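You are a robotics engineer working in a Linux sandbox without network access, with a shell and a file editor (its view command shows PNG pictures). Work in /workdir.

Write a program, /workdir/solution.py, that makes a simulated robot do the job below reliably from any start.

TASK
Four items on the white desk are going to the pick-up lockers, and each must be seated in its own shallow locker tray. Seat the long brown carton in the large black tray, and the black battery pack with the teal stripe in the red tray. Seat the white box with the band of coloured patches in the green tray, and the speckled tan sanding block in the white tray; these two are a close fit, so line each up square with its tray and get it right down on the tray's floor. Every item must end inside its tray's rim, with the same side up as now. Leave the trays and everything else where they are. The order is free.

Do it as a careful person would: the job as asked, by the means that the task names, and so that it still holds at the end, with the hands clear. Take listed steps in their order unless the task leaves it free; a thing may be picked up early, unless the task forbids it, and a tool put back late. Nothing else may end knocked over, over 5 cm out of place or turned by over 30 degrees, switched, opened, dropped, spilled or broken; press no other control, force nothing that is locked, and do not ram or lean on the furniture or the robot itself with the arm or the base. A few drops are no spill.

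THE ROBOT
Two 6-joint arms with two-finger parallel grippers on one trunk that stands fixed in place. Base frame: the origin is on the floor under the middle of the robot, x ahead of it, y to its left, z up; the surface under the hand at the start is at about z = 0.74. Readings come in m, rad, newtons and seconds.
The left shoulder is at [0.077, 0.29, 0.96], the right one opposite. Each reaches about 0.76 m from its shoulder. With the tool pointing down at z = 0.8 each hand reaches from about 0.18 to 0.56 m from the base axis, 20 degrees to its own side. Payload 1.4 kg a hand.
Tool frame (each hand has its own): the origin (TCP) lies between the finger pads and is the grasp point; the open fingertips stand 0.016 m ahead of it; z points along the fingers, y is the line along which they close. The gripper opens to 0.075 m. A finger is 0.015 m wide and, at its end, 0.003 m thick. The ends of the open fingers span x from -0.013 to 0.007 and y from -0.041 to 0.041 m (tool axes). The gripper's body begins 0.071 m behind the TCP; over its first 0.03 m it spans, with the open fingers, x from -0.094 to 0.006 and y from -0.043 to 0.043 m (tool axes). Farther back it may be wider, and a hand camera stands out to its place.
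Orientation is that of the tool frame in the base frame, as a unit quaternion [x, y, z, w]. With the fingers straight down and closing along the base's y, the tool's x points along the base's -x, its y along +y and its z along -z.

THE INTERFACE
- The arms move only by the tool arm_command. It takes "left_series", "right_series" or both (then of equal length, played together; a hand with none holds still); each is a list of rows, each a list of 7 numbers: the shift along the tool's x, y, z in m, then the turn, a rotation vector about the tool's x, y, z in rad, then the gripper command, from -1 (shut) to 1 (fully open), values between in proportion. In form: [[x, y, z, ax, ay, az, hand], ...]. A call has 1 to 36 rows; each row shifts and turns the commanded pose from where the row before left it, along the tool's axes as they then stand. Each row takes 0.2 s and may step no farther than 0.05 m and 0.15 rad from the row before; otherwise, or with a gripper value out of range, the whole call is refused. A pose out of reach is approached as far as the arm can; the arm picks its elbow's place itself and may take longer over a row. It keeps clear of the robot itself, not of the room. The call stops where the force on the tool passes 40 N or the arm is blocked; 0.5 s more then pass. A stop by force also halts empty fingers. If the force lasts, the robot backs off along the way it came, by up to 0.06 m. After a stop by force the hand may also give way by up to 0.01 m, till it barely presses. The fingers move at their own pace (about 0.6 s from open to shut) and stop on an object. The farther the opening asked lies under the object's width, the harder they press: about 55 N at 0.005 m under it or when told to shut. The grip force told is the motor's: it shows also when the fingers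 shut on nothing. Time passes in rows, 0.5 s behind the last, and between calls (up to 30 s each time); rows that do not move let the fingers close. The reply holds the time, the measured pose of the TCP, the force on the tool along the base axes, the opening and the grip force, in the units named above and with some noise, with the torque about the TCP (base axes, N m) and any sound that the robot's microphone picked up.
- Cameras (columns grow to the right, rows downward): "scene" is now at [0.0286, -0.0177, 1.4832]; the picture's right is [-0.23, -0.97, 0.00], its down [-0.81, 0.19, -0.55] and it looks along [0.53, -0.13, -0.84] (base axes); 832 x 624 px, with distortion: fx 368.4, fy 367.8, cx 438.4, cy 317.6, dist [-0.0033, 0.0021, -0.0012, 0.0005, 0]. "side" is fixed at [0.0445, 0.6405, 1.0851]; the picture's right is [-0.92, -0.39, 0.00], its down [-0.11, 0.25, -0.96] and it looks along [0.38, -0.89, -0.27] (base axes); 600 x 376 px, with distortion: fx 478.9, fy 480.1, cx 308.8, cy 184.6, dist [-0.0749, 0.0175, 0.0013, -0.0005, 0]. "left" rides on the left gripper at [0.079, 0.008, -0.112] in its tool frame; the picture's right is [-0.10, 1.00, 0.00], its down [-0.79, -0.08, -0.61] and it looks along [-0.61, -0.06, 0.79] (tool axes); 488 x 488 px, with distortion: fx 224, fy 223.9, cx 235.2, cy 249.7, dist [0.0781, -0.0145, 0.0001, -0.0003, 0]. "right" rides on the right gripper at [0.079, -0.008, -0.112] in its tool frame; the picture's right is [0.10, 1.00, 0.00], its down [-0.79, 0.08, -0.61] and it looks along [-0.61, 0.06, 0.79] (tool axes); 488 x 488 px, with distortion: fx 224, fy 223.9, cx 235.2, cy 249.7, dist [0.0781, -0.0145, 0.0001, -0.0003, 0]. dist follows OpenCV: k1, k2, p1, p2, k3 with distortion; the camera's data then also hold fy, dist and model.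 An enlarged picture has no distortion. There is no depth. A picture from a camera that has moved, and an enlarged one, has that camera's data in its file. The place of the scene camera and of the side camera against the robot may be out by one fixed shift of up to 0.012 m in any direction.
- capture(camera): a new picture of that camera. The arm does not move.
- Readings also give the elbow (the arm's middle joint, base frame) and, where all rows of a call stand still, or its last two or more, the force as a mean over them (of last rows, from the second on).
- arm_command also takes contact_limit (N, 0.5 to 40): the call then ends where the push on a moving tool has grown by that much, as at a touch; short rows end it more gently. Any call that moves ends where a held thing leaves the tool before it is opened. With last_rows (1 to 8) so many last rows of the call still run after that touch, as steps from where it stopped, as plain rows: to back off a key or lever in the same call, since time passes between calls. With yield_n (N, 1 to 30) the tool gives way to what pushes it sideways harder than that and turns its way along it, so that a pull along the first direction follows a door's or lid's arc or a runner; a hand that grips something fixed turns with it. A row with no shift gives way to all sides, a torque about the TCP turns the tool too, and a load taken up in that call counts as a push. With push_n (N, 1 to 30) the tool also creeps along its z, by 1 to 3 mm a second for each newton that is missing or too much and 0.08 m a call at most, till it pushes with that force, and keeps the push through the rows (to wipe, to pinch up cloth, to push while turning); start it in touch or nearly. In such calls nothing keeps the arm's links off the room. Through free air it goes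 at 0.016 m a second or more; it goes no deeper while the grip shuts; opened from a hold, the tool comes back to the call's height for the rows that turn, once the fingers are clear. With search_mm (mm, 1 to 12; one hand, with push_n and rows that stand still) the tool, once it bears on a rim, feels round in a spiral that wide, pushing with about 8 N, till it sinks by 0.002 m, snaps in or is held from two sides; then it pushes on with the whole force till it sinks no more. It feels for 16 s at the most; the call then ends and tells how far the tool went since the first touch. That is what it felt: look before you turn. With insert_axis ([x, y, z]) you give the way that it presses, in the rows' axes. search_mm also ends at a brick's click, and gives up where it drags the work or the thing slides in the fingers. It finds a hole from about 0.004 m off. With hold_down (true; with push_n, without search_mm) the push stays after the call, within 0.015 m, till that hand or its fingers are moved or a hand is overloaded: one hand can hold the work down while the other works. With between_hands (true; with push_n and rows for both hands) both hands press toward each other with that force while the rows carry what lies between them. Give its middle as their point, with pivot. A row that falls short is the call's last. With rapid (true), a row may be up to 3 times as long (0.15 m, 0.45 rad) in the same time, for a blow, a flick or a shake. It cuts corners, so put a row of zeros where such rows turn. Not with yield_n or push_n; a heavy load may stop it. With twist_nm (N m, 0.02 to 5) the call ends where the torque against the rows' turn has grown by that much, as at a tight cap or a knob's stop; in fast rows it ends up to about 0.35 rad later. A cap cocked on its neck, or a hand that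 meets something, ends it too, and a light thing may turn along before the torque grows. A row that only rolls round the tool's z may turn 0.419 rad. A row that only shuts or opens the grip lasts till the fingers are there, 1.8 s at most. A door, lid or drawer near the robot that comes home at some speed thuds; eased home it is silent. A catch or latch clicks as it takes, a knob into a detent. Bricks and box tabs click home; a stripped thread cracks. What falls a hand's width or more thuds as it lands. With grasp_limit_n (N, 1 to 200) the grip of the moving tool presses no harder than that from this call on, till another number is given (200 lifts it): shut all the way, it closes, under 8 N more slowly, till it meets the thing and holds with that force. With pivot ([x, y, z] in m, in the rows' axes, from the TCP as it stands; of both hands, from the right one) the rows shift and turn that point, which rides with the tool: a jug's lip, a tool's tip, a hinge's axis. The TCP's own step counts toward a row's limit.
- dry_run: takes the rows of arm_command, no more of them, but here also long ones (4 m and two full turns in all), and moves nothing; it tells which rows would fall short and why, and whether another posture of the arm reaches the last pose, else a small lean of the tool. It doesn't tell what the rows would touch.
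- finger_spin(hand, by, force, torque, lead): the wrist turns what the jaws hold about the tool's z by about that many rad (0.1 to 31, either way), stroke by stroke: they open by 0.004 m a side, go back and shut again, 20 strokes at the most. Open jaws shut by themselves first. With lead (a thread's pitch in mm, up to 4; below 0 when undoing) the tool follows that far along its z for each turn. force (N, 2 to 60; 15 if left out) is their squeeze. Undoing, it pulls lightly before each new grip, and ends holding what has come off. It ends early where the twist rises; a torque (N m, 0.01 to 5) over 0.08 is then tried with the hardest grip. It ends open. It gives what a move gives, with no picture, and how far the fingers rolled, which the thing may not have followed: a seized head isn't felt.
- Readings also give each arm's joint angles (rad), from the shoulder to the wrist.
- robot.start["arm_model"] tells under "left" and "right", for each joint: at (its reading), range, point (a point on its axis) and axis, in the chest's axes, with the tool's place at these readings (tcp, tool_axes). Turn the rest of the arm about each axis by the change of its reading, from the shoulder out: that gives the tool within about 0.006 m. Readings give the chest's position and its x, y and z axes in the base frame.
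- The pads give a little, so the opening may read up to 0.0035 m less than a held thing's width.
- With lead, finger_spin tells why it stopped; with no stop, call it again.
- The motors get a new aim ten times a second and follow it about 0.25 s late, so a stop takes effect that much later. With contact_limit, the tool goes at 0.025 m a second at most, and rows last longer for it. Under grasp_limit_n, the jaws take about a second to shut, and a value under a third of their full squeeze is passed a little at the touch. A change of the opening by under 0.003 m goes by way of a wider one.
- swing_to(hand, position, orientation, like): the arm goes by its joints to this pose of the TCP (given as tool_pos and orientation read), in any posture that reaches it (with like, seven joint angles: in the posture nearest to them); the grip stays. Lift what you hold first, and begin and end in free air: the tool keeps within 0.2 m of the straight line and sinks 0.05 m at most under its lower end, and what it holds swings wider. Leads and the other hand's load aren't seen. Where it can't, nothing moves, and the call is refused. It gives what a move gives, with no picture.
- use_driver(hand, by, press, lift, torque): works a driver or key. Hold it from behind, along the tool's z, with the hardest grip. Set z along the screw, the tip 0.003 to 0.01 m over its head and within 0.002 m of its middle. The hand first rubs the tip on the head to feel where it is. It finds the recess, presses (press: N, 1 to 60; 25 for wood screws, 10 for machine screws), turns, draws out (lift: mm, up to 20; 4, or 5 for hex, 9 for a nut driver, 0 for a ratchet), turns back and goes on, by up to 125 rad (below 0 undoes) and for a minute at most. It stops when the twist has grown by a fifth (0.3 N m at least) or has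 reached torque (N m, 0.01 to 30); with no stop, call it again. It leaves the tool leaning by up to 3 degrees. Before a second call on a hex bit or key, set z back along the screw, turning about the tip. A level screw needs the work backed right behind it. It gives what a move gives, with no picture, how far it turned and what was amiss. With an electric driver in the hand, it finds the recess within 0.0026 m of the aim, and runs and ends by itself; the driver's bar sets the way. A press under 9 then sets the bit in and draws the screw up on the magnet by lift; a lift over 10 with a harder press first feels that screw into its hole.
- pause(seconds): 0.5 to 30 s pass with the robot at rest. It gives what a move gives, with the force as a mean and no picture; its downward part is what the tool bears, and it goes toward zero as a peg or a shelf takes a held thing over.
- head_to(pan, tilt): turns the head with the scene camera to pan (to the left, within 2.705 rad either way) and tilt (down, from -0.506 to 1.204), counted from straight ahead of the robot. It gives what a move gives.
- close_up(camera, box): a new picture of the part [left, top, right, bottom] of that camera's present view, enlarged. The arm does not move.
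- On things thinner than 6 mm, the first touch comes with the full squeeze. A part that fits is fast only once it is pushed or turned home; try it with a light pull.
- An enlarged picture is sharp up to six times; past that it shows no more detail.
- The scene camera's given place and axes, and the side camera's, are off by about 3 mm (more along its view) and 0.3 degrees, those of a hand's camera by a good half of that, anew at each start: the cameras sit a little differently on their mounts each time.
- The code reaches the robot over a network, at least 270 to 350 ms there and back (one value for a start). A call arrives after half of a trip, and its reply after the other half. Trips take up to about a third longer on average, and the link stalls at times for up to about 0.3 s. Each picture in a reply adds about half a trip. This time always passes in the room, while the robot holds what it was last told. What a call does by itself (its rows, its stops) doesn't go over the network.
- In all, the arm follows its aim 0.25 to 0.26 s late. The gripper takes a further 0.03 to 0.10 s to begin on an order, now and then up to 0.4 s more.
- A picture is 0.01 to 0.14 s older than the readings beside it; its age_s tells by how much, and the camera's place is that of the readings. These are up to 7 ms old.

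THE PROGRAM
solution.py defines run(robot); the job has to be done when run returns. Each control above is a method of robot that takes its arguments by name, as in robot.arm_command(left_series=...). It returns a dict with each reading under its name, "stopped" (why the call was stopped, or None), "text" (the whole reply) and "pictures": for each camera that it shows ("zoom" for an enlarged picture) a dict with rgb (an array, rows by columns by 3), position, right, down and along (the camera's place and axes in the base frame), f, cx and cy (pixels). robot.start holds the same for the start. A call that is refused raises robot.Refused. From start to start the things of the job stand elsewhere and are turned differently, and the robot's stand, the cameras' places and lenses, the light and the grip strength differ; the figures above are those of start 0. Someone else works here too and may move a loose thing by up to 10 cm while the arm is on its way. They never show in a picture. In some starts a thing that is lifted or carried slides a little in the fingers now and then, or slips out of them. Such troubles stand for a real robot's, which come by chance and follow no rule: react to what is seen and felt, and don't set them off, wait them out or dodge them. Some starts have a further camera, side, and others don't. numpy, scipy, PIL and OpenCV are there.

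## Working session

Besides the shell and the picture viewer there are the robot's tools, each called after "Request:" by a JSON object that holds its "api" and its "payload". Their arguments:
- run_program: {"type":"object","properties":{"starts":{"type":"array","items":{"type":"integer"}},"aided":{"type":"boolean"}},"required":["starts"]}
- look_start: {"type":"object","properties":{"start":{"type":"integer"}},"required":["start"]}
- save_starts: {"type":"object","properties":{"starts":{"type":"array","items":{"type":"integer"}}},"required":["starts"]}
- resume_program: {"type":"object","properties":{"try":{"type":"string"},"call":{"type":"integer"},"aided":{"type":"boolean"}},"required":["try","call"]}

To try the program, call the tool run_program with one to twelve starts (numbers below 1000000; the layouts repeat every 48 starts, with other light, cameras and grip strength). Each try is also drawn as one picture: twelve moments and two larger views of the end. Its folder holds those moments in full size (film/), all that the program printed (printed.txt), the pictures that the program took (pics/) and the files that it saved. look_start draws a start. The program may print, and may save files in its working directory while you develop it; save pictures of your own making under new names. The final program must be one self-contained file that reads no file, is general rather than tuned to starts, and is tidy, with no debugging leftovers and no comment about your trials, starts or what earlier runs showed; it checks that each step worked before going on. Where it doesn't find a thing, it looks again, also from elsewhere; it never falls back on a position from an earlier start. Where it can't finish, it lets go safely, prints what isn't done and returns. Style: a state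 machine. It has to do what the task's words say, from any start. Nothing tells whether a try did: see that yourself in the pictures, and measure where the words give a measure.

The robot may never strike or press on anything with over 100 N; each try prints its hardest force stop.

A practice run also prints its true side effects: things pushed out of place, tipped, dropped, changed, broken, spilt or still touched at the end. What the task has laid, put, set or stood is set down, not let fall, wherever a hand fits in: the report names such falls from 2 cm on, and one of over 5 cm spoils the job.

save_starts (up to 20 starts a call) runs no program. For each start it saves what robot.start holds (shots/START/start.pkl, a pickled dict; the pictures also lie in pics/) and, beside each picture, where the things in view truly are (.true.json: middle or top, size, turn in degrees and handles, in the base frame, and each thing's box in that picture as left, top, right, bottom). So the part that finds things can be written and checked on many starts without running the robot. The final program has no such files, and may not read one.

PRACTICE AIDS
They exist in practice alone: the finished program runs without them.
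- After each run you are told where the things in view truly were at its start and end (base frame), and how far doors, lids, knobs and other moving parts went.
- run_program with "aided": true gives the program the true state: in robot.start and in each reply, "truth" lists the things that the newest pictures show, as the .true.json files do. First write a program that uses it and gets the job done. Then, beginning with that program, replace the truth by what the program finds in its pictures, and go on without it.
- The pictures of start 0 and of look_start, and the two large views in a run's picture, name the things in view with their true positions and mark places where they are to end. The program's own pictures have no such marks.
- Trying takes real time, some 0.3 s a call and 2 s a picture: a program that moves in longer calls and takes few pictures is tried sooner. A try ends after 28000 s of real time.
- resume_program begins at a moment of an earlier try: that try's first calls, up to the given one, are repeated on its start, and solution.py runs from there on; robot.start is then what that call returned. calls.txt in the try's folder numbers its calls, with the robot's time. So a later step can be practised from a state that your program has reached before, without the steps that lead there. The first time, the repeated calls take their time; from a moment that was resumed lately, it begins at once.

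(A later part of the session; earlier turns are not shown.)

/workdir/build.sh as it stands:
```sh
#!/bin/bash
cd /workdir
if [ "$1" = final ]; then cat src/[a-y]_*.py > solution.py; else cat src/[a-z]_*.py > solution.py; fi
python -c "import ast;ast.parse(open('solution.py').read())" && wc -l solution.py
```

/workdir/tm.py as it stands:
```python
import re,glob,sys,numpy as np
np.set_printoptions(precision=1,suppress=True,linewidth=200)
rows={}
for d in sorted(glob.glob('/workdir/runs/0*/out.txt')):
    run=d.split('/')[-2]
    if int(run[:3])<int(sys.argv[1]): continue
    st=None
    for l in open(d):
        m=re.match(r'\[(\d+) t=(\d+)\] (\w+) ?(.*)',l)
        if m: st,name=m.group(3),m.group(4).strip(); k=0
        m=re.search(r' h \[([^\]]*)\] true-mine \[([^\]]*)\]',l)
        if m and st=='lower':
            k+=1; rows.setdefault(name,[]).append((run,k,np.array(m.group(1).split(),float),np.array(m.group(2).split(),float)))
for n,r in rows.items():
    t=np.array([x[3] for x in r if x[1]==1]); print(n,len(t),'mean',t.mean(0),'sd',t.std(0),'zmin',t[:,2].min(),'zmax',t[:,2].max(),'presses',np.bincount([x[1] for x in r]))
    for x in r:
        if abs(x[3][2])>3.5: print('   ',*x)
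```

Request:
{"api": "run_program", "payload": {"starts": [67,119,84,115,132,167], "aided": true}}

```text
start 67: the program ran to its end; ended at 566 s after 363 calls; force stops 0; side effects: none; picture: runs/026_start67/film.png
truly, at the start (base frame, m): small carton middle [0.376, -0.151, 0.766], turned -176.0 degrees; scrap tray top [0.41, -0.278, 0.744], turned 16.0 degrees; box of colour swatches middle [0.495, -0.038, 0.762], turned 170.0 degrees; pass tray top [0.365, -0.015, 0.744], turned -3.0 degrees; sanding block middle [0.617, 0.11, 0.755], turned -91.0 degrees; bearing tray top [0.37, 0.095, 0.744], turned 0.0 degrees; battery pack middle [0.685, -0.058, 0.765], turned -117.0 degrees; reject tray top [0.61, -0.197, 0.744], turned 14.0 degrees; bearing tray middle [0.37, 0.095, 0.748], turned 0.0 degrees; pass tray middle [0.365, -0.015, 0.748], turned -3.0 degrees; printed feather ornament middle [0.467, 0.277, 0.804], turned -30.0 degrees; scrap tray middle [0.41, -0.278, 0.75], turned 16.0 degrees; computer mouse middle [0.515, 0.35, 0.763], turned -65.0 degrees; reject tray middle [0.61, -0.197, 0.748], turned 14.0 degrees; hair spray can middle [0.485, 0.45, 0.855], turned -82.0 degrees
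truly, at the end (base frame, m): small carton middle [0.409, -0.275, 0.77], turned -164.0 degrees; scrap tray top [0.41, -0.278, 0.744], turned 16.0 degrees; box of colour swatches middle [0.363, -0.015, 0.766], turned 176.0 degrees; pass tray top [0.365, -0.015, 0.744], turned -3.0 degrees; sanding block middle [0.367, 0.097, 0.759], turned 180.0 degrees; bearing tray top [0.369, 0.095, 0.744], turned -1.0 degrees; battery pack middle [0.613, -0.196, 0.769], turned -77.0 degrees; reject tray top [0.61, -0.197, 0.744], turned 14.0 degrees; hair spray can cap middle [0.485, 0.45, 0.963], turned -82.0 degrees; left tent flap middle [0.361, -0.627, 1.138], turned to 0.0 degrees (shut 0.0, open 88.0); scrap tray middle [0.41, -0.278, 0.75], turned 16.0 degrees; printed feather ornament middle [0.467, 0.277, 0.804], turned -30.0 degrees; hair spray can middle [0.485, 0.45, 0.855], turned -82.0 degrees; bearing tray middle [0.369, 0.095, 0.748], turned -1.0 degrees; computer mouse middle [0.515, 0.35, 0.763], turned -65.0 degrees
truly, parts that move: left tent flap turns from 0 (shut) to 88 (open) degrees: 0 at the start, 0 to 0 on the way, 0 at the end; table lamp switch turns from -19 (shut) to 19 (open) degrees: 19 at the start, 19 to 19 on the way, 19 at the end; left tent hem turns from 0 (shut) to 88 (open) degrees: 0 at the start, 0 to 0 on the way, 0 at the end
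All four items are seated.

start 119: the program ran to its end; ended at 454 s after 289 calls; force stops 0; side effects: none; picture: runs/026_start119/film.png
truly, at the start (base frame, m): small carton middle [0.419, -0.107, 0.766], turned 173.0 degrees; scrap tray top [0.412, -0.245, 0.744], turned 6.0 degrees; box of colour swatches middle [0.499, 0.062, 0.762], turned -15.0 degrees; pass tray top [0.349, 0.044, 0.744], turned 174.0 degrees; sanding block middle [0.52, 0.15, 0.755], turned 0.0 degrees; bearing tray top [0.37, 0.145, 0.744], turned 0.0 degrees; battery pack middle [0.659, 0.035, 0.765], turned 99.0 degrees; reject tray top [0.626, -0.099, 0.744], turned 32.0 degrees; bearing tray middle [0.37, 0.145, 0.748], turned 0.0 degrees; pass tray middle [0.349, 0.044, 0.748], turned 174.0 degrees; printed feather ornament middle [0.467, 0.327, 0.804], turned -30.0 degrees; scrap tray middle [0.412, -0.245, 0.75], turned 6.0 degrees; computer mouse middle [0.515, 0.4, 0.763], turned -65.0 degrees; reject tray middle [0.626, -0.099, 0.748], turned 32.0 degrees; hair spray can middle [0.485, 0.5, 0.855], turned -82.0 degrees; left tent flap middle [0.361, -0.577, 1.138], turned to 0.0 degrees (shut 0.0, open 88.0)
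truly, at the end (base frame, m): small carton middle [0.407, -0.231, 0.77], turned -179.0 degrees; scrap tray top [0.412, -0.245, 0.744], turned 6.0 degrees; box of colour swatches middle [0.347, 0.046, 0.766], turned -6.0 degrees; pass tray top [0.349, 0.044, 0.744], turned 174.0 degrees; sanding block middle [0.377, 0.144, 0.759], turned 1.0 degrees; bearing tray top [0.375, 0.144, 0.744], turned 1.0 degrees; battery pack middle [0.624, -0.096, 0.769], turned 122.0 degrees; reject tray top [0.626, -0.099, 0.744], turned 32.0 degrees; left tent flap middle [0.361, -0.577, 1.138], turned to 0.0 degrees (shut 0.0, open 88.0); hair spray can cap middle [0.485, 0.5, 0.963], turned -82.0 degrees; printed feather ornament middle [0.467, 0.327, 0.804], turned -30.0 degrees; scrap tray middle [0.412, -0.245, 0.75], turned 6.0 degrees; bearing tray middle [0.375, 0.144, 0.748], turned 1.0 degrees; hair spray can middle [0.485, 0.5, 0.855], turned -82.0 degrees; left tent hem middle [0.361, -0.578, 0.78], turned to 0.0 degrees (shut 0.0, open 88.0); pass tray middle [0.349, 0.044, 0.748], turned 174.0 degrees
truly, parts that move: left tent flap turns from 0 (shut) to 88 (open) degrees: 0 at the start, 0 to 0 on the way, 0 at the end; left tent left zip slides from 0 (shut) to 637 (open) mm: 0 at the start, 0 to 0 on the way, 0 at the end; left tent hem turns from 0 (shut) to 88 (open) degrees: 0 at the start, 0 to 0 on the way, 0 at the end; table lamp switch turns from -19 (shut) to 19 (open) degrees: 19 at the start, 19 to 19 on the way, 19 at the end; computer tower power button slides from 0 (shut) to 3 (open) mm: -0 at the start, -0 to -0 on the way, -0 at the end
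All four items are seated.

start 84: the program ran to its end; ended at 795 s after 498 calls; force stops 0; side effects: none; picture: runs/026_start84/film.png
truly, at the start (base frame, m): small carton middle [0.411, -0.108, 0.766], turned -179.0 degrees; scrap tray top [0.49, -0.232, 0.744], turned -12.0 degrees; box of colour swatches middle [0.56, 0.045, 0.762], turned 0.0 degrees; pass tray top [0.42, 0.045, 0.744], turned 0.0 degrees; sanding block middle [0.556, 0.155, 0.755], turned -17.0 degrees; bearing tray top [0.412, 0.163, 0.744], turned -2.0 degrees; battery pack middle [0.726, 0.038, 0.765], turned 119.0 degrees; reject tray top [0.704, -0.124, 0.744], turned -124.0 degrees; scrap tray middle [0.49, -0.232, 0.75], turned -12.0 degrees; bearing tray middle [0.412, 0.163, 0.748], turned -2.0 degrees; pass tray middle [0.42, 0.045, 0.748], turned 0.0 degrees; printed feather ornament middle [0.517, 0.327, 0.804], turned -30.0 degrees; reject tray middle [0.704, -0.124, 0.748], turned -124.0 degrees; left tent hem middle [0.411, -0.578, 0.78], turned to 0.0 degrees (shut 0.0, open 88.0); left tent flap middle [0.411, -0.577, 1.138], turned to 0.0 degrees (shut 0.0, open 88.0); computer mouse middle [0.565, 0.4, 0.763], turned -65.0 degrees
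truly, at the end (base frame, m): small carton middle [0.491, -0.226, 0.77], turned 168.0 degrees; scrap tray top [0.49, -0.232, 0.744], turned -12.0 degrees; box of colour swatches middle [0.419, 0.045, 0.766], turned -1.0 degrees; pass tray top [0.42, 0.044, 0.744], turned -1.0 degrees; sanding block middle [0.411, 0.165, 0.759], turned -1.0 degrees; bearing tray top [0.412, 0.163, 0.744], turned -2.0 degrees; battery pack middle [0.695, -0.119, 0.769], turned 146.0 degrees; reject tray top [0.702, -0.123, 0.744], turned -123.0 degrees; left tent flap middle [0.411, -0.577, 1.138], turned to 0.0 degrees (shut 0.0, open 88.0); hair spray can cap middle [0.535, 0.5, 0.963], turned -82.0 degrees; bearing tray middle [0.412, 0.163, 0.748], turned -2.0 degrees; printed feather ornament middle [0.517, 0.327, 0.804], turned -30.0 degrees; scrap tray middle [0.49, -0.232, 0.75], turned -12.0 degrees; hair spray can middle [0.535, 0.5, 0.855], turned -82.0 degrees; left tent hem middle [0.411, -0.578, 0.78], turned to 0.0 degrees (shut 0.0, open 88.0)
truly, parts that move: left tent hem turns from 0 (shut) to 88 (open) degrees: 0 at the start, 0 to 0 on the way, 0 at the end; left tent flap turns from 0 (shut) to 88 (open) degrees: 0 at the start, 0 to 0 on the way, 0 at the end; table lamp switch turns from -19 (shut) to 19 (open) degrees: 19 at the start, 19 to 19 on the way, 19 at the end; computer tower power button slides from 0 (shut) to 3 (open) mm: -0 at the start, -0 to -0 on the way, -0 at the end
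All four items are seated.

start 115: the program ran to its end; ended at 431 s after 285 calls; force stops 0; side effects: none; picture: runs/026_start115/film.png
truly, at the start (base frame, m): small carton middle [0.376, -0.151, 0.766], turned -176.0 degrees; scrap tray top [0.41, -0.278, 0.744], turned 16.0 degrees; box of colour swatches middle [0.495, -0.038, 0.762], turned 170.0 degrees; pass tray top [0.365, -0.015, 0.744], turned -3.0 degrees; sanding block middle [0.617, 0.11, 0.755], turned -91.0 degrees; bearing tray top [0.37, 0.095, 0.744], turned 0.0 degrees; battery pack middle [0.685, -0.058, 0.765], turned -117.0 degrees; reject tray top [0.61, -0.197, 0.744], turned 14.0 degrees; scrap tray middle [0.41, -0.278, 0.75], turned 16.0 degrees; pass tray middle [0.365, -0.015, 0.748], turned -3.0 degrees; bearing tray middle [0.37, 0.095, 0.748], turned 0.0 degrees; reject tray middle [0.61, -0.197, 0.748], turned 14.0 degrees; printed feather ornament middle [0.467, 0.277, 0.804], turned -30.0 degrees; hair spray can cap middle [0.485, 0.45, 0.963], turned -82.0 degrees
truly, at the end (base frame, m): small carton middle [0.409, -0.273, 0.77], turned -164.0 degrees; scrap tray top [0.41, -0.278, 0.744], turned 16.0 degrees; box of colour swatches middle [0.363, -0.016, 0.766], turned 177.0 degrees; pass tray top [0.365, -0.015, 0.744], turned -3.0 degrees; sanding block middle [0.369, 0.094, 0.759], turned -179.0 degrees; bearing tray top [0.371, 0.099, 0.744], turned 1.0 degrees; battery pack middle [0.609, -0.198, 0.769], turned -75.0 degrees; reject tray top [0.609, -0.197, 0.744], turned 14.0 degrees; hair spray can cap middle [0.485, 0.45, 0.963], turned -82.0 degrees; left tent flap middle [0.361, -0.627, 1.138], turned to 0.0 degrees (shut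 0.0, open 88.0); scrap tray middle [0.41, -0.278, 0.75], turned 16.0 degrees; printed feather ornament middle [0.467, 0.277, 0.804], turned -30.0 degrees; hair spray can middle [0.485, 0.45, 0.855], turned -82.0 degrees; bearing tray middle [0.371, 0.099, 0.748], turned 1.0 degrees; computer mouse middle [0.515, 0.35, 0.763], turned -65.0 degrees
truly, parts that move: left tent flap turns from 0 (shut) to 88 (open) degrees: 0 at the start, 0 to 0 on the way, 0 at the end; left tent left zip slides from 0 (shut) to 637 (open) mm: 0 at the start, 0 to 0 on the way, 0 at the end; table lamp switch turns from -19 (shut) to 19 (open) degrees: 19 at the start, 19 to 19 on the way, 19 at the end; left tent hem turns from 0 (shut) to 88 (open) degrees: 0 at the start, 0 to 0 on the way, 0 at the end
All four items are seated.

start 132: the program ran to its end; ended at 569 s after 355 calls; force stops 0; side effects: none; picture: runs/026_start132/film.png
truly, at the start (base frame, m): small carton middle [0.411, -0.108, 0.766], turned -179.0 degrees; scrap tray top [0.49, -0.232, 0.744], turned -12.0 degrees; box of colour swatches middle [0.56, 0.045, 0.762], turned 0.0 degrees; pass tray top [0.42, 0.045, 0.744], turned 0.0 degrees; sanding block middle [0.556, 0.155, 0.755], turned -17.0 degrees; bearing tray top [0.412, 0.163, 0.744], turned -2.0 degrees; battery pack middle [0.726, 0.038, 0.765], turned 119.0 degrees; reject tray top [0.704, -0.124, 0.744], turned -124.0 degrees; bearing tray middle [0.412, 0.163, 0.748], turned -2.0 degrees; pass tray middle [0.42, 0.045, 0.748], turned 0.0 degrees; scrap tray middle [0.49, -0.232, 0.75], turned -12.0 degrees; printed feather ornament middle [0.517, 0.327, 0.804], turned -30.0 degrees
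truly, at the end (base frame, m): small carton middle [0.489, -0.227, 0.77], turned 168.0 degrees; scrap tray top [0.49, -0.232, 0.744], turned -12.0 degrees; box of colour swatches middle [0.419, 0.047, 0.766], turned 1.0 degrees; pass tray top [0.42, 0.045, 0.744], turned 0.0 degrees; sanding block middle [0.412, 0.163, 0.759], turned -1.0 degrees; bearing tray top [0.413, 0.163, 0.744], turned -1.0 degrees; battery pack middle [0.693, -0.123, 0.769], turned 146.0 degrees; reject tray top [0.7, -0.121, 0.744], turned -125.0 degrees; left tent flap middle [0.411, -0.577, 1.138], turned to 0.0 degrees (shut 0.0, open 88.0); hair spray can cap middle [0.535, 0.5, 0.963], turned -82.0 degrees; bearing tray middle [0.413, 0.163, 0.748], turned -1.0 degrees; printed feather ornament middle [0.517, 0.327, 0.804], turned -30.0 degrees; scrap tray middle [0.49, -0.232, 0.75], turned -12.0 degrees; hair spray can middle [0.535, 0.5, 0.855], turned -82.0 degrees; left tent hem middle [0.411, -0.578, 0.78], turned to 0.0 degrees (shut 0.0, open 88.0)
truly, parts that move: left tent flap turns from 0 (shut) to 88 (open) degrees: 0 at the start, 0 to 0 on the way, 0 at the end; left tent hem turns from 0 (shut) to 88 (open) degrees: 0 at the start, 0 to 0 on the way, 0 at the end; table lamp switch turns from -19 (shut) to 19 (open) degrees: 19 at the start, 19 to 19 on the way, 19 at the end; computer tower power button slides from 0 (shut) to 3 (open) mm: -0 at the start, -0 to -0 on the way, -0 at the end
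All four items are seated.

start 167: the program ran to its end; ended at 475 s after 298 calls; force stops 0; side effects: none; picture: runs/026_start167/film.png
truly, at the start (base frame, m): small carton middle [0.419, -0.107, 0.766], turned 173.0 degrees; scrap tray top [0.412, -0.245, 0.744], turned 6.0 degrees; box of colour swatches middle [0.499, 0.062, 0.762], turned -15.0 degrees; pass tray top [0.349, 0.044, 0.744], turned 174.0 degrees; sanding block middle [0.52, 0.15, 0.755], turned 0.0 degrees; bearing tray top [0.37, 0.145, 0.744], turned 0.0 degrees; battery pack middle [0.659, 0.035, 0.765], turned 99.0 degrees; reject tray top [0.626, -0.099, 0.744], turned 32.0 degrees; bearing tray middle [0.37, 0.145, 0.748], turned 0.0 degrees; pass tray middle [0.349, 0.044, 0.748], turned 174.0 degrees; printed feather ornament middle [0.467, 0.327, 0.804], turned -30.0 degrees; scrap tray middle [0.412, -0.245, 0.75], turned 6.0 degrees; computer mouse middle [0.515, 0.4, 0.763], turned -65.0 degrees; hair spray can cap middle [0.485, 0.5, 0.963], turned -82.0 degrees; hair spray can middle [0.485, 0.5, 0.855], turned -82.0 degrees; reject tray middle [0.626, -0.099, 0.748], turned 32.0 degrees
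truly, at the end (base frame, m): small carton middle [0.399, -0.229, 0.77], turned -179.0 degrees; scrap tray top [0.412, -0.244, 0.744], turned 6.0 degrees; box of colour swatches middle [0.346, 0.045, 0.766], turned -6.0 degrees; pass tray top [0.349, 0.044, 0.744], turned 174.0 degrees; sanding block middle [0.371, 0.148, 0.759], turned 1.0 degrees; bearing tray top [0.372, 0.145, 0.744], turned 0.0 degrees; battery pack middle [0.622, -0.094, 0.769], turned 122.0 degrees; reject tray top [0.626, -0.1, 0.744], turned 32.0 degrees; left tent flap middle [0.361, -0.577, 1.138], turned to 0.0 degrees (shut 0.0, open 88.0); hair spray can cap middle [0.485, 0.5, 0.963], turned -82.0 degrees; printed feather ornament middle [0.467, 0.327, 0.804], turned -30.0 degrees; scrap tray middle [0.412, -0.244, 0.75], turned 6.0 degrees; bearing tray middle [0.372, 0.145, 0.748], turned 0.0 degrees; hair spray can middle [0.485, 0.5, 0.855], turned -82.0 degrees; left tent hem middle [0.361, -0.578, 0.78], turned to 0.0 degrees (shut 0.0, open 88.0); pass tray middle [0.349, 0.044, 0.748], turned 174.0 degrees
truly, parts that move: left tent flap turns from 0 (shut) to 88 (open) degrees: 0 at the start, 0 to 0 on the way, 0 at the end; left tent hem turns from 0 (shut) to 88 (open) degrees: 0 at the start, 0 to 0 on the way, 0 at the end; table lamp switch turns from -19 (shut) to 19 (open) degrees: 19 at the start, 19 to 19 on the way, 19 at the end; computer tower power button slides from 0 (shut) to 3 (open) mm: -0 at the start, -0 to -0 on the way, -0 at the end
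All four items are seated.
```

```bash
cd /workdir && python st.py 026 | cut -c1-700; python tm.py 26; awk '/\] grasp battery/{c++} c>=1' runs/026_start84/out.txt | grep -v "   mv \|^left\|^right\|^chest\|^head" | cut -c1-200 | head -150
```

```text
026_start67 look#1 {'white box'} WITHDRAW@12 whox:0.70(MOVED 91) box:r25/s0/r59/c3 block:l-5/s14/r15/c12 !STOPPED 144 stopped in row 3 (left hand): the held thing lef RECOVER@144 WITHDRAW@147 block:l20/s0/r51/c3 arton:r0/s0/r136/c3 ttery:r40/s16/r9/c16 END calls 363 t 565.1 cpu 47.1 qmin 0.00
026_start84 box:l35/s0/r69/c3 !STOPPED 42 stopped in row 6 (left hand): the held thing left RECOVER@42 WITHDRAW@44 box:l20/s0/r122/c2 block:l25/s0/r75/c3 arton:r30/s0/r214/c6 ttery:l60/s22/r11/c48> !STOPPED 275 stopped in row 3 (left hand): the held thing lef RECOVER@275 WITHDRAW@277 ttery:l60/s10/r19/c40> !STOPPED 325 stopped in row 3 (left hand): the held thing lef RECOVER@325 WITHDRAW@327 ttery:l55/s7/r18/c35> look#72 {'battery'} WITHDRAW@413 bary:0.63(MOVED 86) ttery:r30/s0/r132/c20 END calls 498 t 794.6 cpu 59.1 qmin 0.43
026_start115 box:r20/s0/r65/c2 block:l-5/s14/r16/c12 arton:r5/s0/r167/c4 ttery:r40/s16/r11/c16 END calls 285 t 430.7 cpu 35.8 qmin 0.00
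026_start119 look#1 {'white box'} WITHDRAW@12 whox:0.73(MOVED 94) box:l25/s0/r42/c4 block:l15/s0/r79/c2 arton:r25/s0/r204/c14 ttery:r50/s10/r10/c16 END calls 289 t 452.9 cpu 39.6 qmin 0.34
026_start132 box:l35/s0/r68/c3 block:l25/s0/r74/c2 arton:r35/s0/r234/c7 ttery:r60/s0/r6/c45> ttery:r30/s0/r60/c21 END calls 355 t 568.7 cpu 40.0 qmin 0.33
026_start167 box:l20/s0/r82/c3 block:l15/s0/r77/c2 WITHDRAW@146 arton:l45/s0/r119/c15 ttery:r50/s7/r10/c14 END calls 298 t 474.6 cpu 36.2 qmin 0.43
white box 6 mean [-1.1  0.1  1.2] sd [0.8 0.3 0.2] zmin 0.9 zmax 1.5 presses [0 6]
sanding block 6 mean [-0.5 -0.2  0.3] sd [1.1 0.5 1.9] zmin -3.4 zmax 2.0 presses [0 6 1]
carton 6 mean [-0.6 -0.3  1.5] sd [0.7 0.8 1.3] zmin 0.1 zmax 4.2 presses [0 6]
    026_start67 1 [-4.  -3.9 -4.5 -4.4] [ 0.7 -1.9  4.2]
battery 6 mean [-1.2 -0.1 -0.1] sd [0.5 0.8 0.8] zmin -1.3 zmax 0.8 presses [0 6 1]
[265 t=424] grasp battery
   width 0.0586 39.5
[268 t=428] lift battery
   look#51 q=0.53 err [-1.6  7.6 -5.3]mm [-1.3 -1.   2. ]d reay:0.66/21
      lag [15.9 -6.  40.5] F [-0.4, 1.4, -4.3] w 0.0578 hold [-36.1   0.6  39.5] d [-6.6  0.6  2.2]mm [-3.5 -0.5 -0.4]d
[274 t=435] route battery
   STOPPED 275 stopped in row 3 (left hand): the held thing left the tool; the commanded pose is now the measured one t: 438.3
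[275 t=438] recover battery
[277 t=441] withdraw battery
[287 t=454] survey 
   search#52 caon:0.68 bary:0.67 sack:0.59 whox:0.86 gray:0.61 reay:0.65 blay:0.49 whay:0.69
   seated ['carton', 'sanding block', 'white box'] unseen [] hard set()
[290 t=463] choose 
   plan battery left lean 60 along -30 z 39 skew 10 spare 18 cost 39.7 relay [568. -48.]
[290 t=463] approach battery
   look#53 q=0.61 err [-3.3  4.2 -1.4]mm [-1.3 -0.9  1.7]d bary:0.66/63 reay:0.61/36
      lag [ 1.9  2.7 -0.8] F [-5.3, 3.1, 0.7] w 0.075
   plan battery left lean 60 along -30 z 39 skew 10 spare 19 cost 39.8 relay [568. -48.]
[295 t=479] descend battery
   look#54 q=0.61 err [-2.3  5.9 -1.8]mm [-1.3 -1.   1.9]d bary:0.66/62 reay:0.62/28
      lag [-0.7  1.5 -6.6] F [-7.1, 3.7, 1.1] w 0.075
   look#55 q=0.63 err [-2.1  6.9 -2.4]mm [-1.2 -1.1  2.1]d bary:0.69/44 reay:0.67/11
      lag [ 0.   0.9 -6.1] F [-1.1, 0.5, 0.7] w 0.075
[315 t=506] grasp battery
   width 0.0588 36.6
[318 t=510] lift battery
   look#56 q=0.58 err [-1.7  6.5 -4.7]mm [-0.9 -1.1  2.1]d reay:0.73/18
      lag [15.6 -6.4 43.6] F [1.4, 0.5, -5.3] w 0.0575 hold [-30.7   1.   40.7] d [-1.1  1.   1.8]mm [-4.1 -0.1 -0.4]d
[324 t=517] route battery
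   STOPPED 325 stopped in row 3 (left hand): the held thing left the tool; the commanded pose is now the measured one t: 520.2
[325 t=520] recover battery
[327 t=523] withdraw battery
[333 t=531] survey 
   search#57 caon:0.68 bary:0.73 sack:0.60 whox:0.85 gray:0.61 reay:0.65 blay:0.49 whay:0.69
   seated ['carton', 'sanding block', 'white box'] unseen [] hard set()
[336 t=539] choose 
   plan battery left lean 55 along -30 z 34 skew 7 spare 17 cost 35.0 relay [568. -48.]
[336 t=539] approach battery
   look#58 q=0.66 err [-3.   4.  -1.5]mm [-0.8 -0.7  2.3]d bary:0.70/66 reay:0.67/45
      lag [ 3.5  1.6 -5.8] F [-7.4, 3.4, 0.3] w 0.075
   plan battery left lean 55 along -30 z 34 skew 7 spare 18 cost 34.9 relay [568. -48.]
[342 t=557] descend battery
   look#59 q=0.69 err [-2.7  7.1 -2.5]mm [-1.  -0.8  2.4]d bary:0.71/62 reay:0.73/38
      lag [2.5 0.7 5. ] F [-2.4, 1.5, -0.8] w 0.075
   look#60 q=0.64 err [-1.6  7.5 -3.1]mm [-1.  -0.9  2.7]d bary:0.68/42 reay:0.71/22
      lag [ 1.8 -0.8  2.1] F [-2.4, 1.7, -0.7] w 0.075
[358 t=579] grasp battery
   width 0.0584 39.6
[360 t=582] lift battery
   look#61 q=0.64 err [-1.3  6.7 -5.6]mm [-1.  -1.1  2.8]d reay:0.73/33
      lag [17.3 -5.5 41.8] F [-0.7, 0.1, -4.5] w 0.0575 hold [-28.9   1.1  32.7] d [1.1 1.1 0.2]mm [-1.3 -1.1 -0.4]d
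[366 t=589] route battery
   look#62 q=0.65 err [-0.2  5.8 -6.8]mm [-1.  -1.1  2.6]d reay:0.70/66
      lag [16.8 -6.7 41. ] F [6.8, -4.5, -4.9] w 0.0566 hold [-28.6   1.   32.6] d [ 0.3 -0.1 -0. ]mm [-0.3 -2.  -0.3]d
   look#63 q=0.71 err [ 0.4  6.1 -6.7]mm [-1.  -1.2  2.6]d reay:0.75/76
      lag [15.9 -6.6 39.8] F [6.6, -4.0, -5.2] w 0.0566 hold [-29.2   1.2  32.8] d [-0.6  0.3  0.1]mm [-0.1 -1.6 -0.5]d
   look#64 q=0.70 err [ 0.2  4.4 -6.7]mm [-1.1 -1.4  2.5]d reay:0.74/76
      lag [15.3 -7.5 37.7] F [7.1, -3.6, -4.6] w 0.0566 hold [-29.6   1.   32.8] d [-0.3 -0.3  0.1]mm [ 0.2 -1.1 -0.4]d
   look#65 q=0.62 err [ 0.5  5.1 -6. ]mm [-1.1 -1.1  2.5]d reay:0.68/51
      lag [14.6 -7.9 36.1] F [5.5, -4.3, -5.4] w 0.0566 hold [-29.5   0.9  32.8] d [ 0.  -0.1 -0. ]mm [ 0.3 -0.3 -0.1]d
[382 t=611] route battery
[384 t=615] align battery
   look#66 q=0.63 err [ 1.9  4.6 -6.1]mm [-1.2 -1.3  2.5]d reay:0.74/35 blay:0.58/11
      lag [13.6 -7.5 35.2] F [4.0, -3.6, -5.3] w 0.0566 hold [-29.9   1.1  32.9] d [-0.4  0.2  0. ]mm [-0.1 -0.5 -0.4]d
   look#67 q=0.56 err [ 1.8  5.6 -3.7]mm [-1.1 -1.   2.5]d reay:0.72/25 blay:0.59/12
      lag [11.8 -7.3 16.2] F [-1.6, 1.0, -1.9] w 0.0566 hold [-29.5   1.1  32.9] d [0.4 0.  0.1]mm [-0.2 -0.1  0.2]d
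   look#68 q=0.54 err [ 2.2  7.  -3.6]mm [-1.1 -1.   2.2]d reay:0.65/25 blay:0.61/10
      lag [14.2 -8.9 20.9] F [-3.1, 4.9, -0.7] w 0.0566 hold [-29.6   0.9  32.9] d [-0.1 -0.2 -0. ]mm [ 0.2 -0.   0.4]d
   goal [0.  0.  2.8] [ 4.  0. -0.]
[395 t=627] lower battery
   look#69 q=0.48 err [ 1.4  6.9 -3.3]mm [-0.9 -1.2  2.3]d reay:0.66/12
      lag [13.1 -8.9 19.5] F [-3.3, 3.7, -0.6] w 0.0566 hold [-30.1   1.2  32.8] d [-0.5  0.3 -0.1]mm [-0.2 -0.4 -0. ]d
[398 t=631] release battery
[403 t=640] inspect battery
   look#70 q=0.67 err [-1.1  6.1 -2. ]mm [-0.7 -1.1  2. ]d bary:0.70/69 reay:0.71/82 blay:0.57/12
      lag [ 1.5 -0.8  8.9] F [3.3, -3.3, -1.0] w 0.0745
[407 t=643] survey 
   search#71 caon:0.70 bary:0.72 sack:0.60 whox:0.85 gray:0.60 reay:0.65 blay:0.47 whay:0.69
   seated ['carton', 'sanding block', 'white box'] unseen [] hard set()
[410 t=653] choose 
   plan battery right lean 35 along 0 z 42 skew 0 spare 59 cost 17.9 
[410 t=653] approach battery
   look#72 q=0.46 err [-5.5  2.5  2.3]mm [-1.2 -1.1  2.1]d bary:0.04/66 reay:0.69/111 MISSING {'battery'}
      lag [ 4.  -0.8 -7.2] F [-4.0, -2.3, 0.3] w 0.075
[413 t=664] withdraw battery
[419 t=672] survey 
   search#73 caon:0.69 bary:0.63(MOVED 86) sack:0.58 whox:0.85 gray:0.60 reay:0.65 blay:0.48 whay:0.70
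   seated ['carton', 'sanding block', 'white box'] unseen [] hard set()
[422 t=680] choose 
   plan battery right lean 40 along 8 z 42 skew 0 spare 147 cost 19.3 
[422 t=680] approach battery
   look#74 q=0.64 err [-4.2  7.3  4.9]mm [-1.5 -0.6  0.5]d caon:0.61/40 bary:0.71/56 reay:0.74/116 blay:0.45/55
      lag [ 3.1 -1.3 -5.3] F [-3.7, -1.4, 0.6] w 0.075
   plan battery right lean 30 along -8 z 36 skew 0 spare 132 cost 20.5 
[428 t=697] descend battery
   look#75 q=0.63 err [-3.3  6.1  5.1]mm [-1.4 -0.7  0.8]d caon:0.59/50 bary:0.70/66 gray:0.64/15 reay:0.78/93 blay:0.42/71
      lag [-3.  -0.3 -9.1] F [-0.4, 0.0, 2.0] w 0.075
   look#76 q=0.62 err [-2.4  4.8  4.5]mm [-1.7 -0.8  0.6]d caon:0.41/22 bary:0.72/57 reay:0.83/58 blay:0.42/51
      lag [-2.6 -0.9 -9.6] F [0.2, -0.4, 2.5] w 0.075
[440 t=714] grasp battery
   width 0.0558 40.3
[442 t=717] lift battery
   look#77 q=0.53 err [-2.5  5.2  2. ]mm [-1.9 -0.8  0.6]d caon:0.53/39 gray:0.60/13 reay:0.90/13 blay:0.48/75
      lag [16.1  8.5 20.6] F [0.5, 0.0, -4.8] w 0.0558 hold [-5.1 -0.9 36. ] d [ 1.3 -0.9  0.3]mm [-0.1 -0.5 -0.3]d
[447 t=723] route battery
   look#78 q=0.51 err [-4.3  7.6  7.3]mm [-0.7 -0.   0.4]d caon:0.62/31 reay:0.61/10 blay:0.51/58
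      lag [10.7  2.4  7.1] F [-5.2, -1.4, -1.7] w 0.0558 hold [-4.9 -0.9 36. ] d [ 0.1  0.1 -0. ]mm [ 0.1 -0.1  0.2]d
   look#79 q=0.51 err [-5.2  7.1  7.2]mm [-1.   0.   0.6]d caon:0.66/16 reay:0.58/39 blay:0.45/33
      lag [12.   2.8  7.3] F [-6.2, -2.3, -2.6] w 0.0558 hold [-4.9 -0.9 35.9] d [-0. -0. -0.]mm [0.1 0.1 0.1]d
   look#80 q=0.52 err [-4.7  6.9  6.4]mm [-1.3  0.1  0.6]d reay:0.59/52 blay:0.43/21
      lag [10.4  1.7  8.6] F [-5.3, -1.8, -2.5] w 0.0558 hold [-4.9 -0.9 35.9] d [ 0. -0. -0.]mm [ 0.1 -0.   0.2]d
   look#81 q=0.57 err [-3.8  6.5  5.2]mm [-1.2 -0.2  0.8]d reay:0.61/55 blay:0.64/10
      lag [11.6  2.6  9.8] F [-5.3, -1.2, -2.8] w 0.0558 hold [-4.7 -1.1 39.6] d [ 0.2 -0.2  3.7]mm [-0.2  2.  -0.2]d
   look#82 q=0.55 err [-3.3  6.3  5.1]mm [-1.2 -0.1  0.7]d reay:0.60/54
      lag [13.3  3.5 12.7] F [-7.0, -1.6, -1.9] w 0.0558 hold [-4.7 -1.  39.6] d [-0.   0.1  0.1]mm [ 0.1 -0.1  0. ]d
   look#83 q=0.53 err [-2.4  6.3  4.5]mm [-1.1  0.2  0.6]d reay:0.57/61
      lag [13.4  3.6 13.2] F [-7.6, -2.0, -2.0] w 0.0558 hold [-4.5 -1.  39.5] d [ 0.2  0.  -0.2]mm [-0.5  0.1 -0.5]d
   look#84 q=0.48 err [-1.8  5.9  3.9]mm [-0.9  0.   0.6]d reay:0.52/51
      lag [15.6  2.4 18.6] F [-2.1, -1.2, -0.9] w 0.0558 hold [-4.7 -1.  39.5] d [-0.2 -0.1  0. ]mm [0.4 0.2 0.3]d | in tray [-7.9 14.5 36.9] yaw -0.4 h [35.4 18.  47.8 30.4] true-mine [ 0.5 -0.9 -2.4
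[472 t=756] align battery
   look#85 q=0.49 err [-1.2  6.2  3. ]mm [-0.8 -0.1  0.6]d reay:0.54/56
      lag [14.3  2.2 16.7] F [-8.9, -2.8, -2.1] w 0.0558 hold [-4.5 -1.  39.5] d [ 0.2  0.  -0. ]mm [ 0.  -0.1  0. ]d | in tray [-0.4  2.5 40.1] yaw 3.7 h [39.5 19.4 52.8 32.6] true-mine [ 0.5  0.2 -1
   look#86 q=0.48 err [-0.9  4.7  2.5]mm [-0.8 -0.2  0.5]d reay:0.53/53
      lag [15.   4.8 32.3] F [-3.5, -0.8, -4.4] w 0.0558 hold [-4.6 -0.9 39.5] d [-0.1  0.1  0. ]mm [-0.1  0.  -0.1]d | in tray [-1.2  3.8 40.3] yaw 2.9 h [41.3 21.4 51.2 31.3] true-mine [ 0.5  0.4 -1
   goal [ 0.   5.  19.2] [ -8. -21.   0.]
[480 t=765] lower battery
   look#87 q=0.50 err [-0.7  4.3  3. ]mm [-0.9 -0.2  0.5]d reay:0.55/51
      lag [11.3  6.4 11.5] F [0.1, 1.0, -0.3] w 0.0558 hold [-4.8 -1.  39.7] d [-0.2 -0.1  0.2]mm [ 0.3 -0.1  0.3]d | in tray [-0.1  3.4 24.2] yaw 2.4 h [25.2  4.6 35.9 15.3] true-mine [-0.4  0.4 -1.3
   look#88 q=0.48 err [-1.2  5.6  3.4]mm [-0.9 -0.2  0.5]d reay:0.53/51
      lag [ 9.3  3.9 10. ] F [-9.7, -2.7, -1.3] w 0.0558 hold [-4.7 -0.9 39.7] d [ 0.2  0.1 -0.1]mm [ 0.2 -0.1 -0.3]d | in tray [ 2.1  2.2 20.2] yaw 2.9 h [21.4  0.7 31.8 11.1] true-mine [-0.1 -0.3 -1
[486 t=773] release battery
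[492 t=782] inspect battery
   look#89 q=0.43 err [2.8 7.6 2.9]mm [-2.1 -0.8  0.5]d bary:0.62/67 reay:0.47/43
      lag [ 1.   0.4 -1.1] F [-4.9, -1.9, -0.9] w 0.0747 | in tray [3.4 8.1 1.7] yaw -0.9 h [-2.7 -2.8 -1.7 -1.8] true-mine [-3.6 -0.   2.3]
[495 t=785] survey 
   search#90 caon:0.67 bary:0.68 sack:0.60 whox:0.85 gray:0.60 reay:0.64 blay:0.47 whay:0.70
   seated ['battery', 'carton', 'sanding block', 'white box'] unseen [] hard set()
[498 t=795] choose 
END calls 498 t 794.6 cpu 59.146597369
```

```bash
cd /workdir && ./build.sh final && cp solution.py final_027.py && awk 'length>120' solution.py; python - <<'E'
import ast,re,collections
s=open('solution.py').read(); t=ast.parse(s)
names=set()
for n in ast.walk(t):
    if isinstance(n,(ast.FunctionDef,ast.ClassDef)): names.add(n.name)
    if isinstance(n,ast.Name) and isinstance(n.ctx,ast.Store): names.add(n.id)
    if isinstance(n,ast.Attribute) and isinstance(n.ctx,ast.Store): names.add(n.attr)
print([n for n in names if len(re.findall(r'\b'+n+r'\b',s))<2])
E
grep -n "open(\|pickle\|truth" solution.py
```

```text
1836 solution.py
['__len__', '__post_init__']
```

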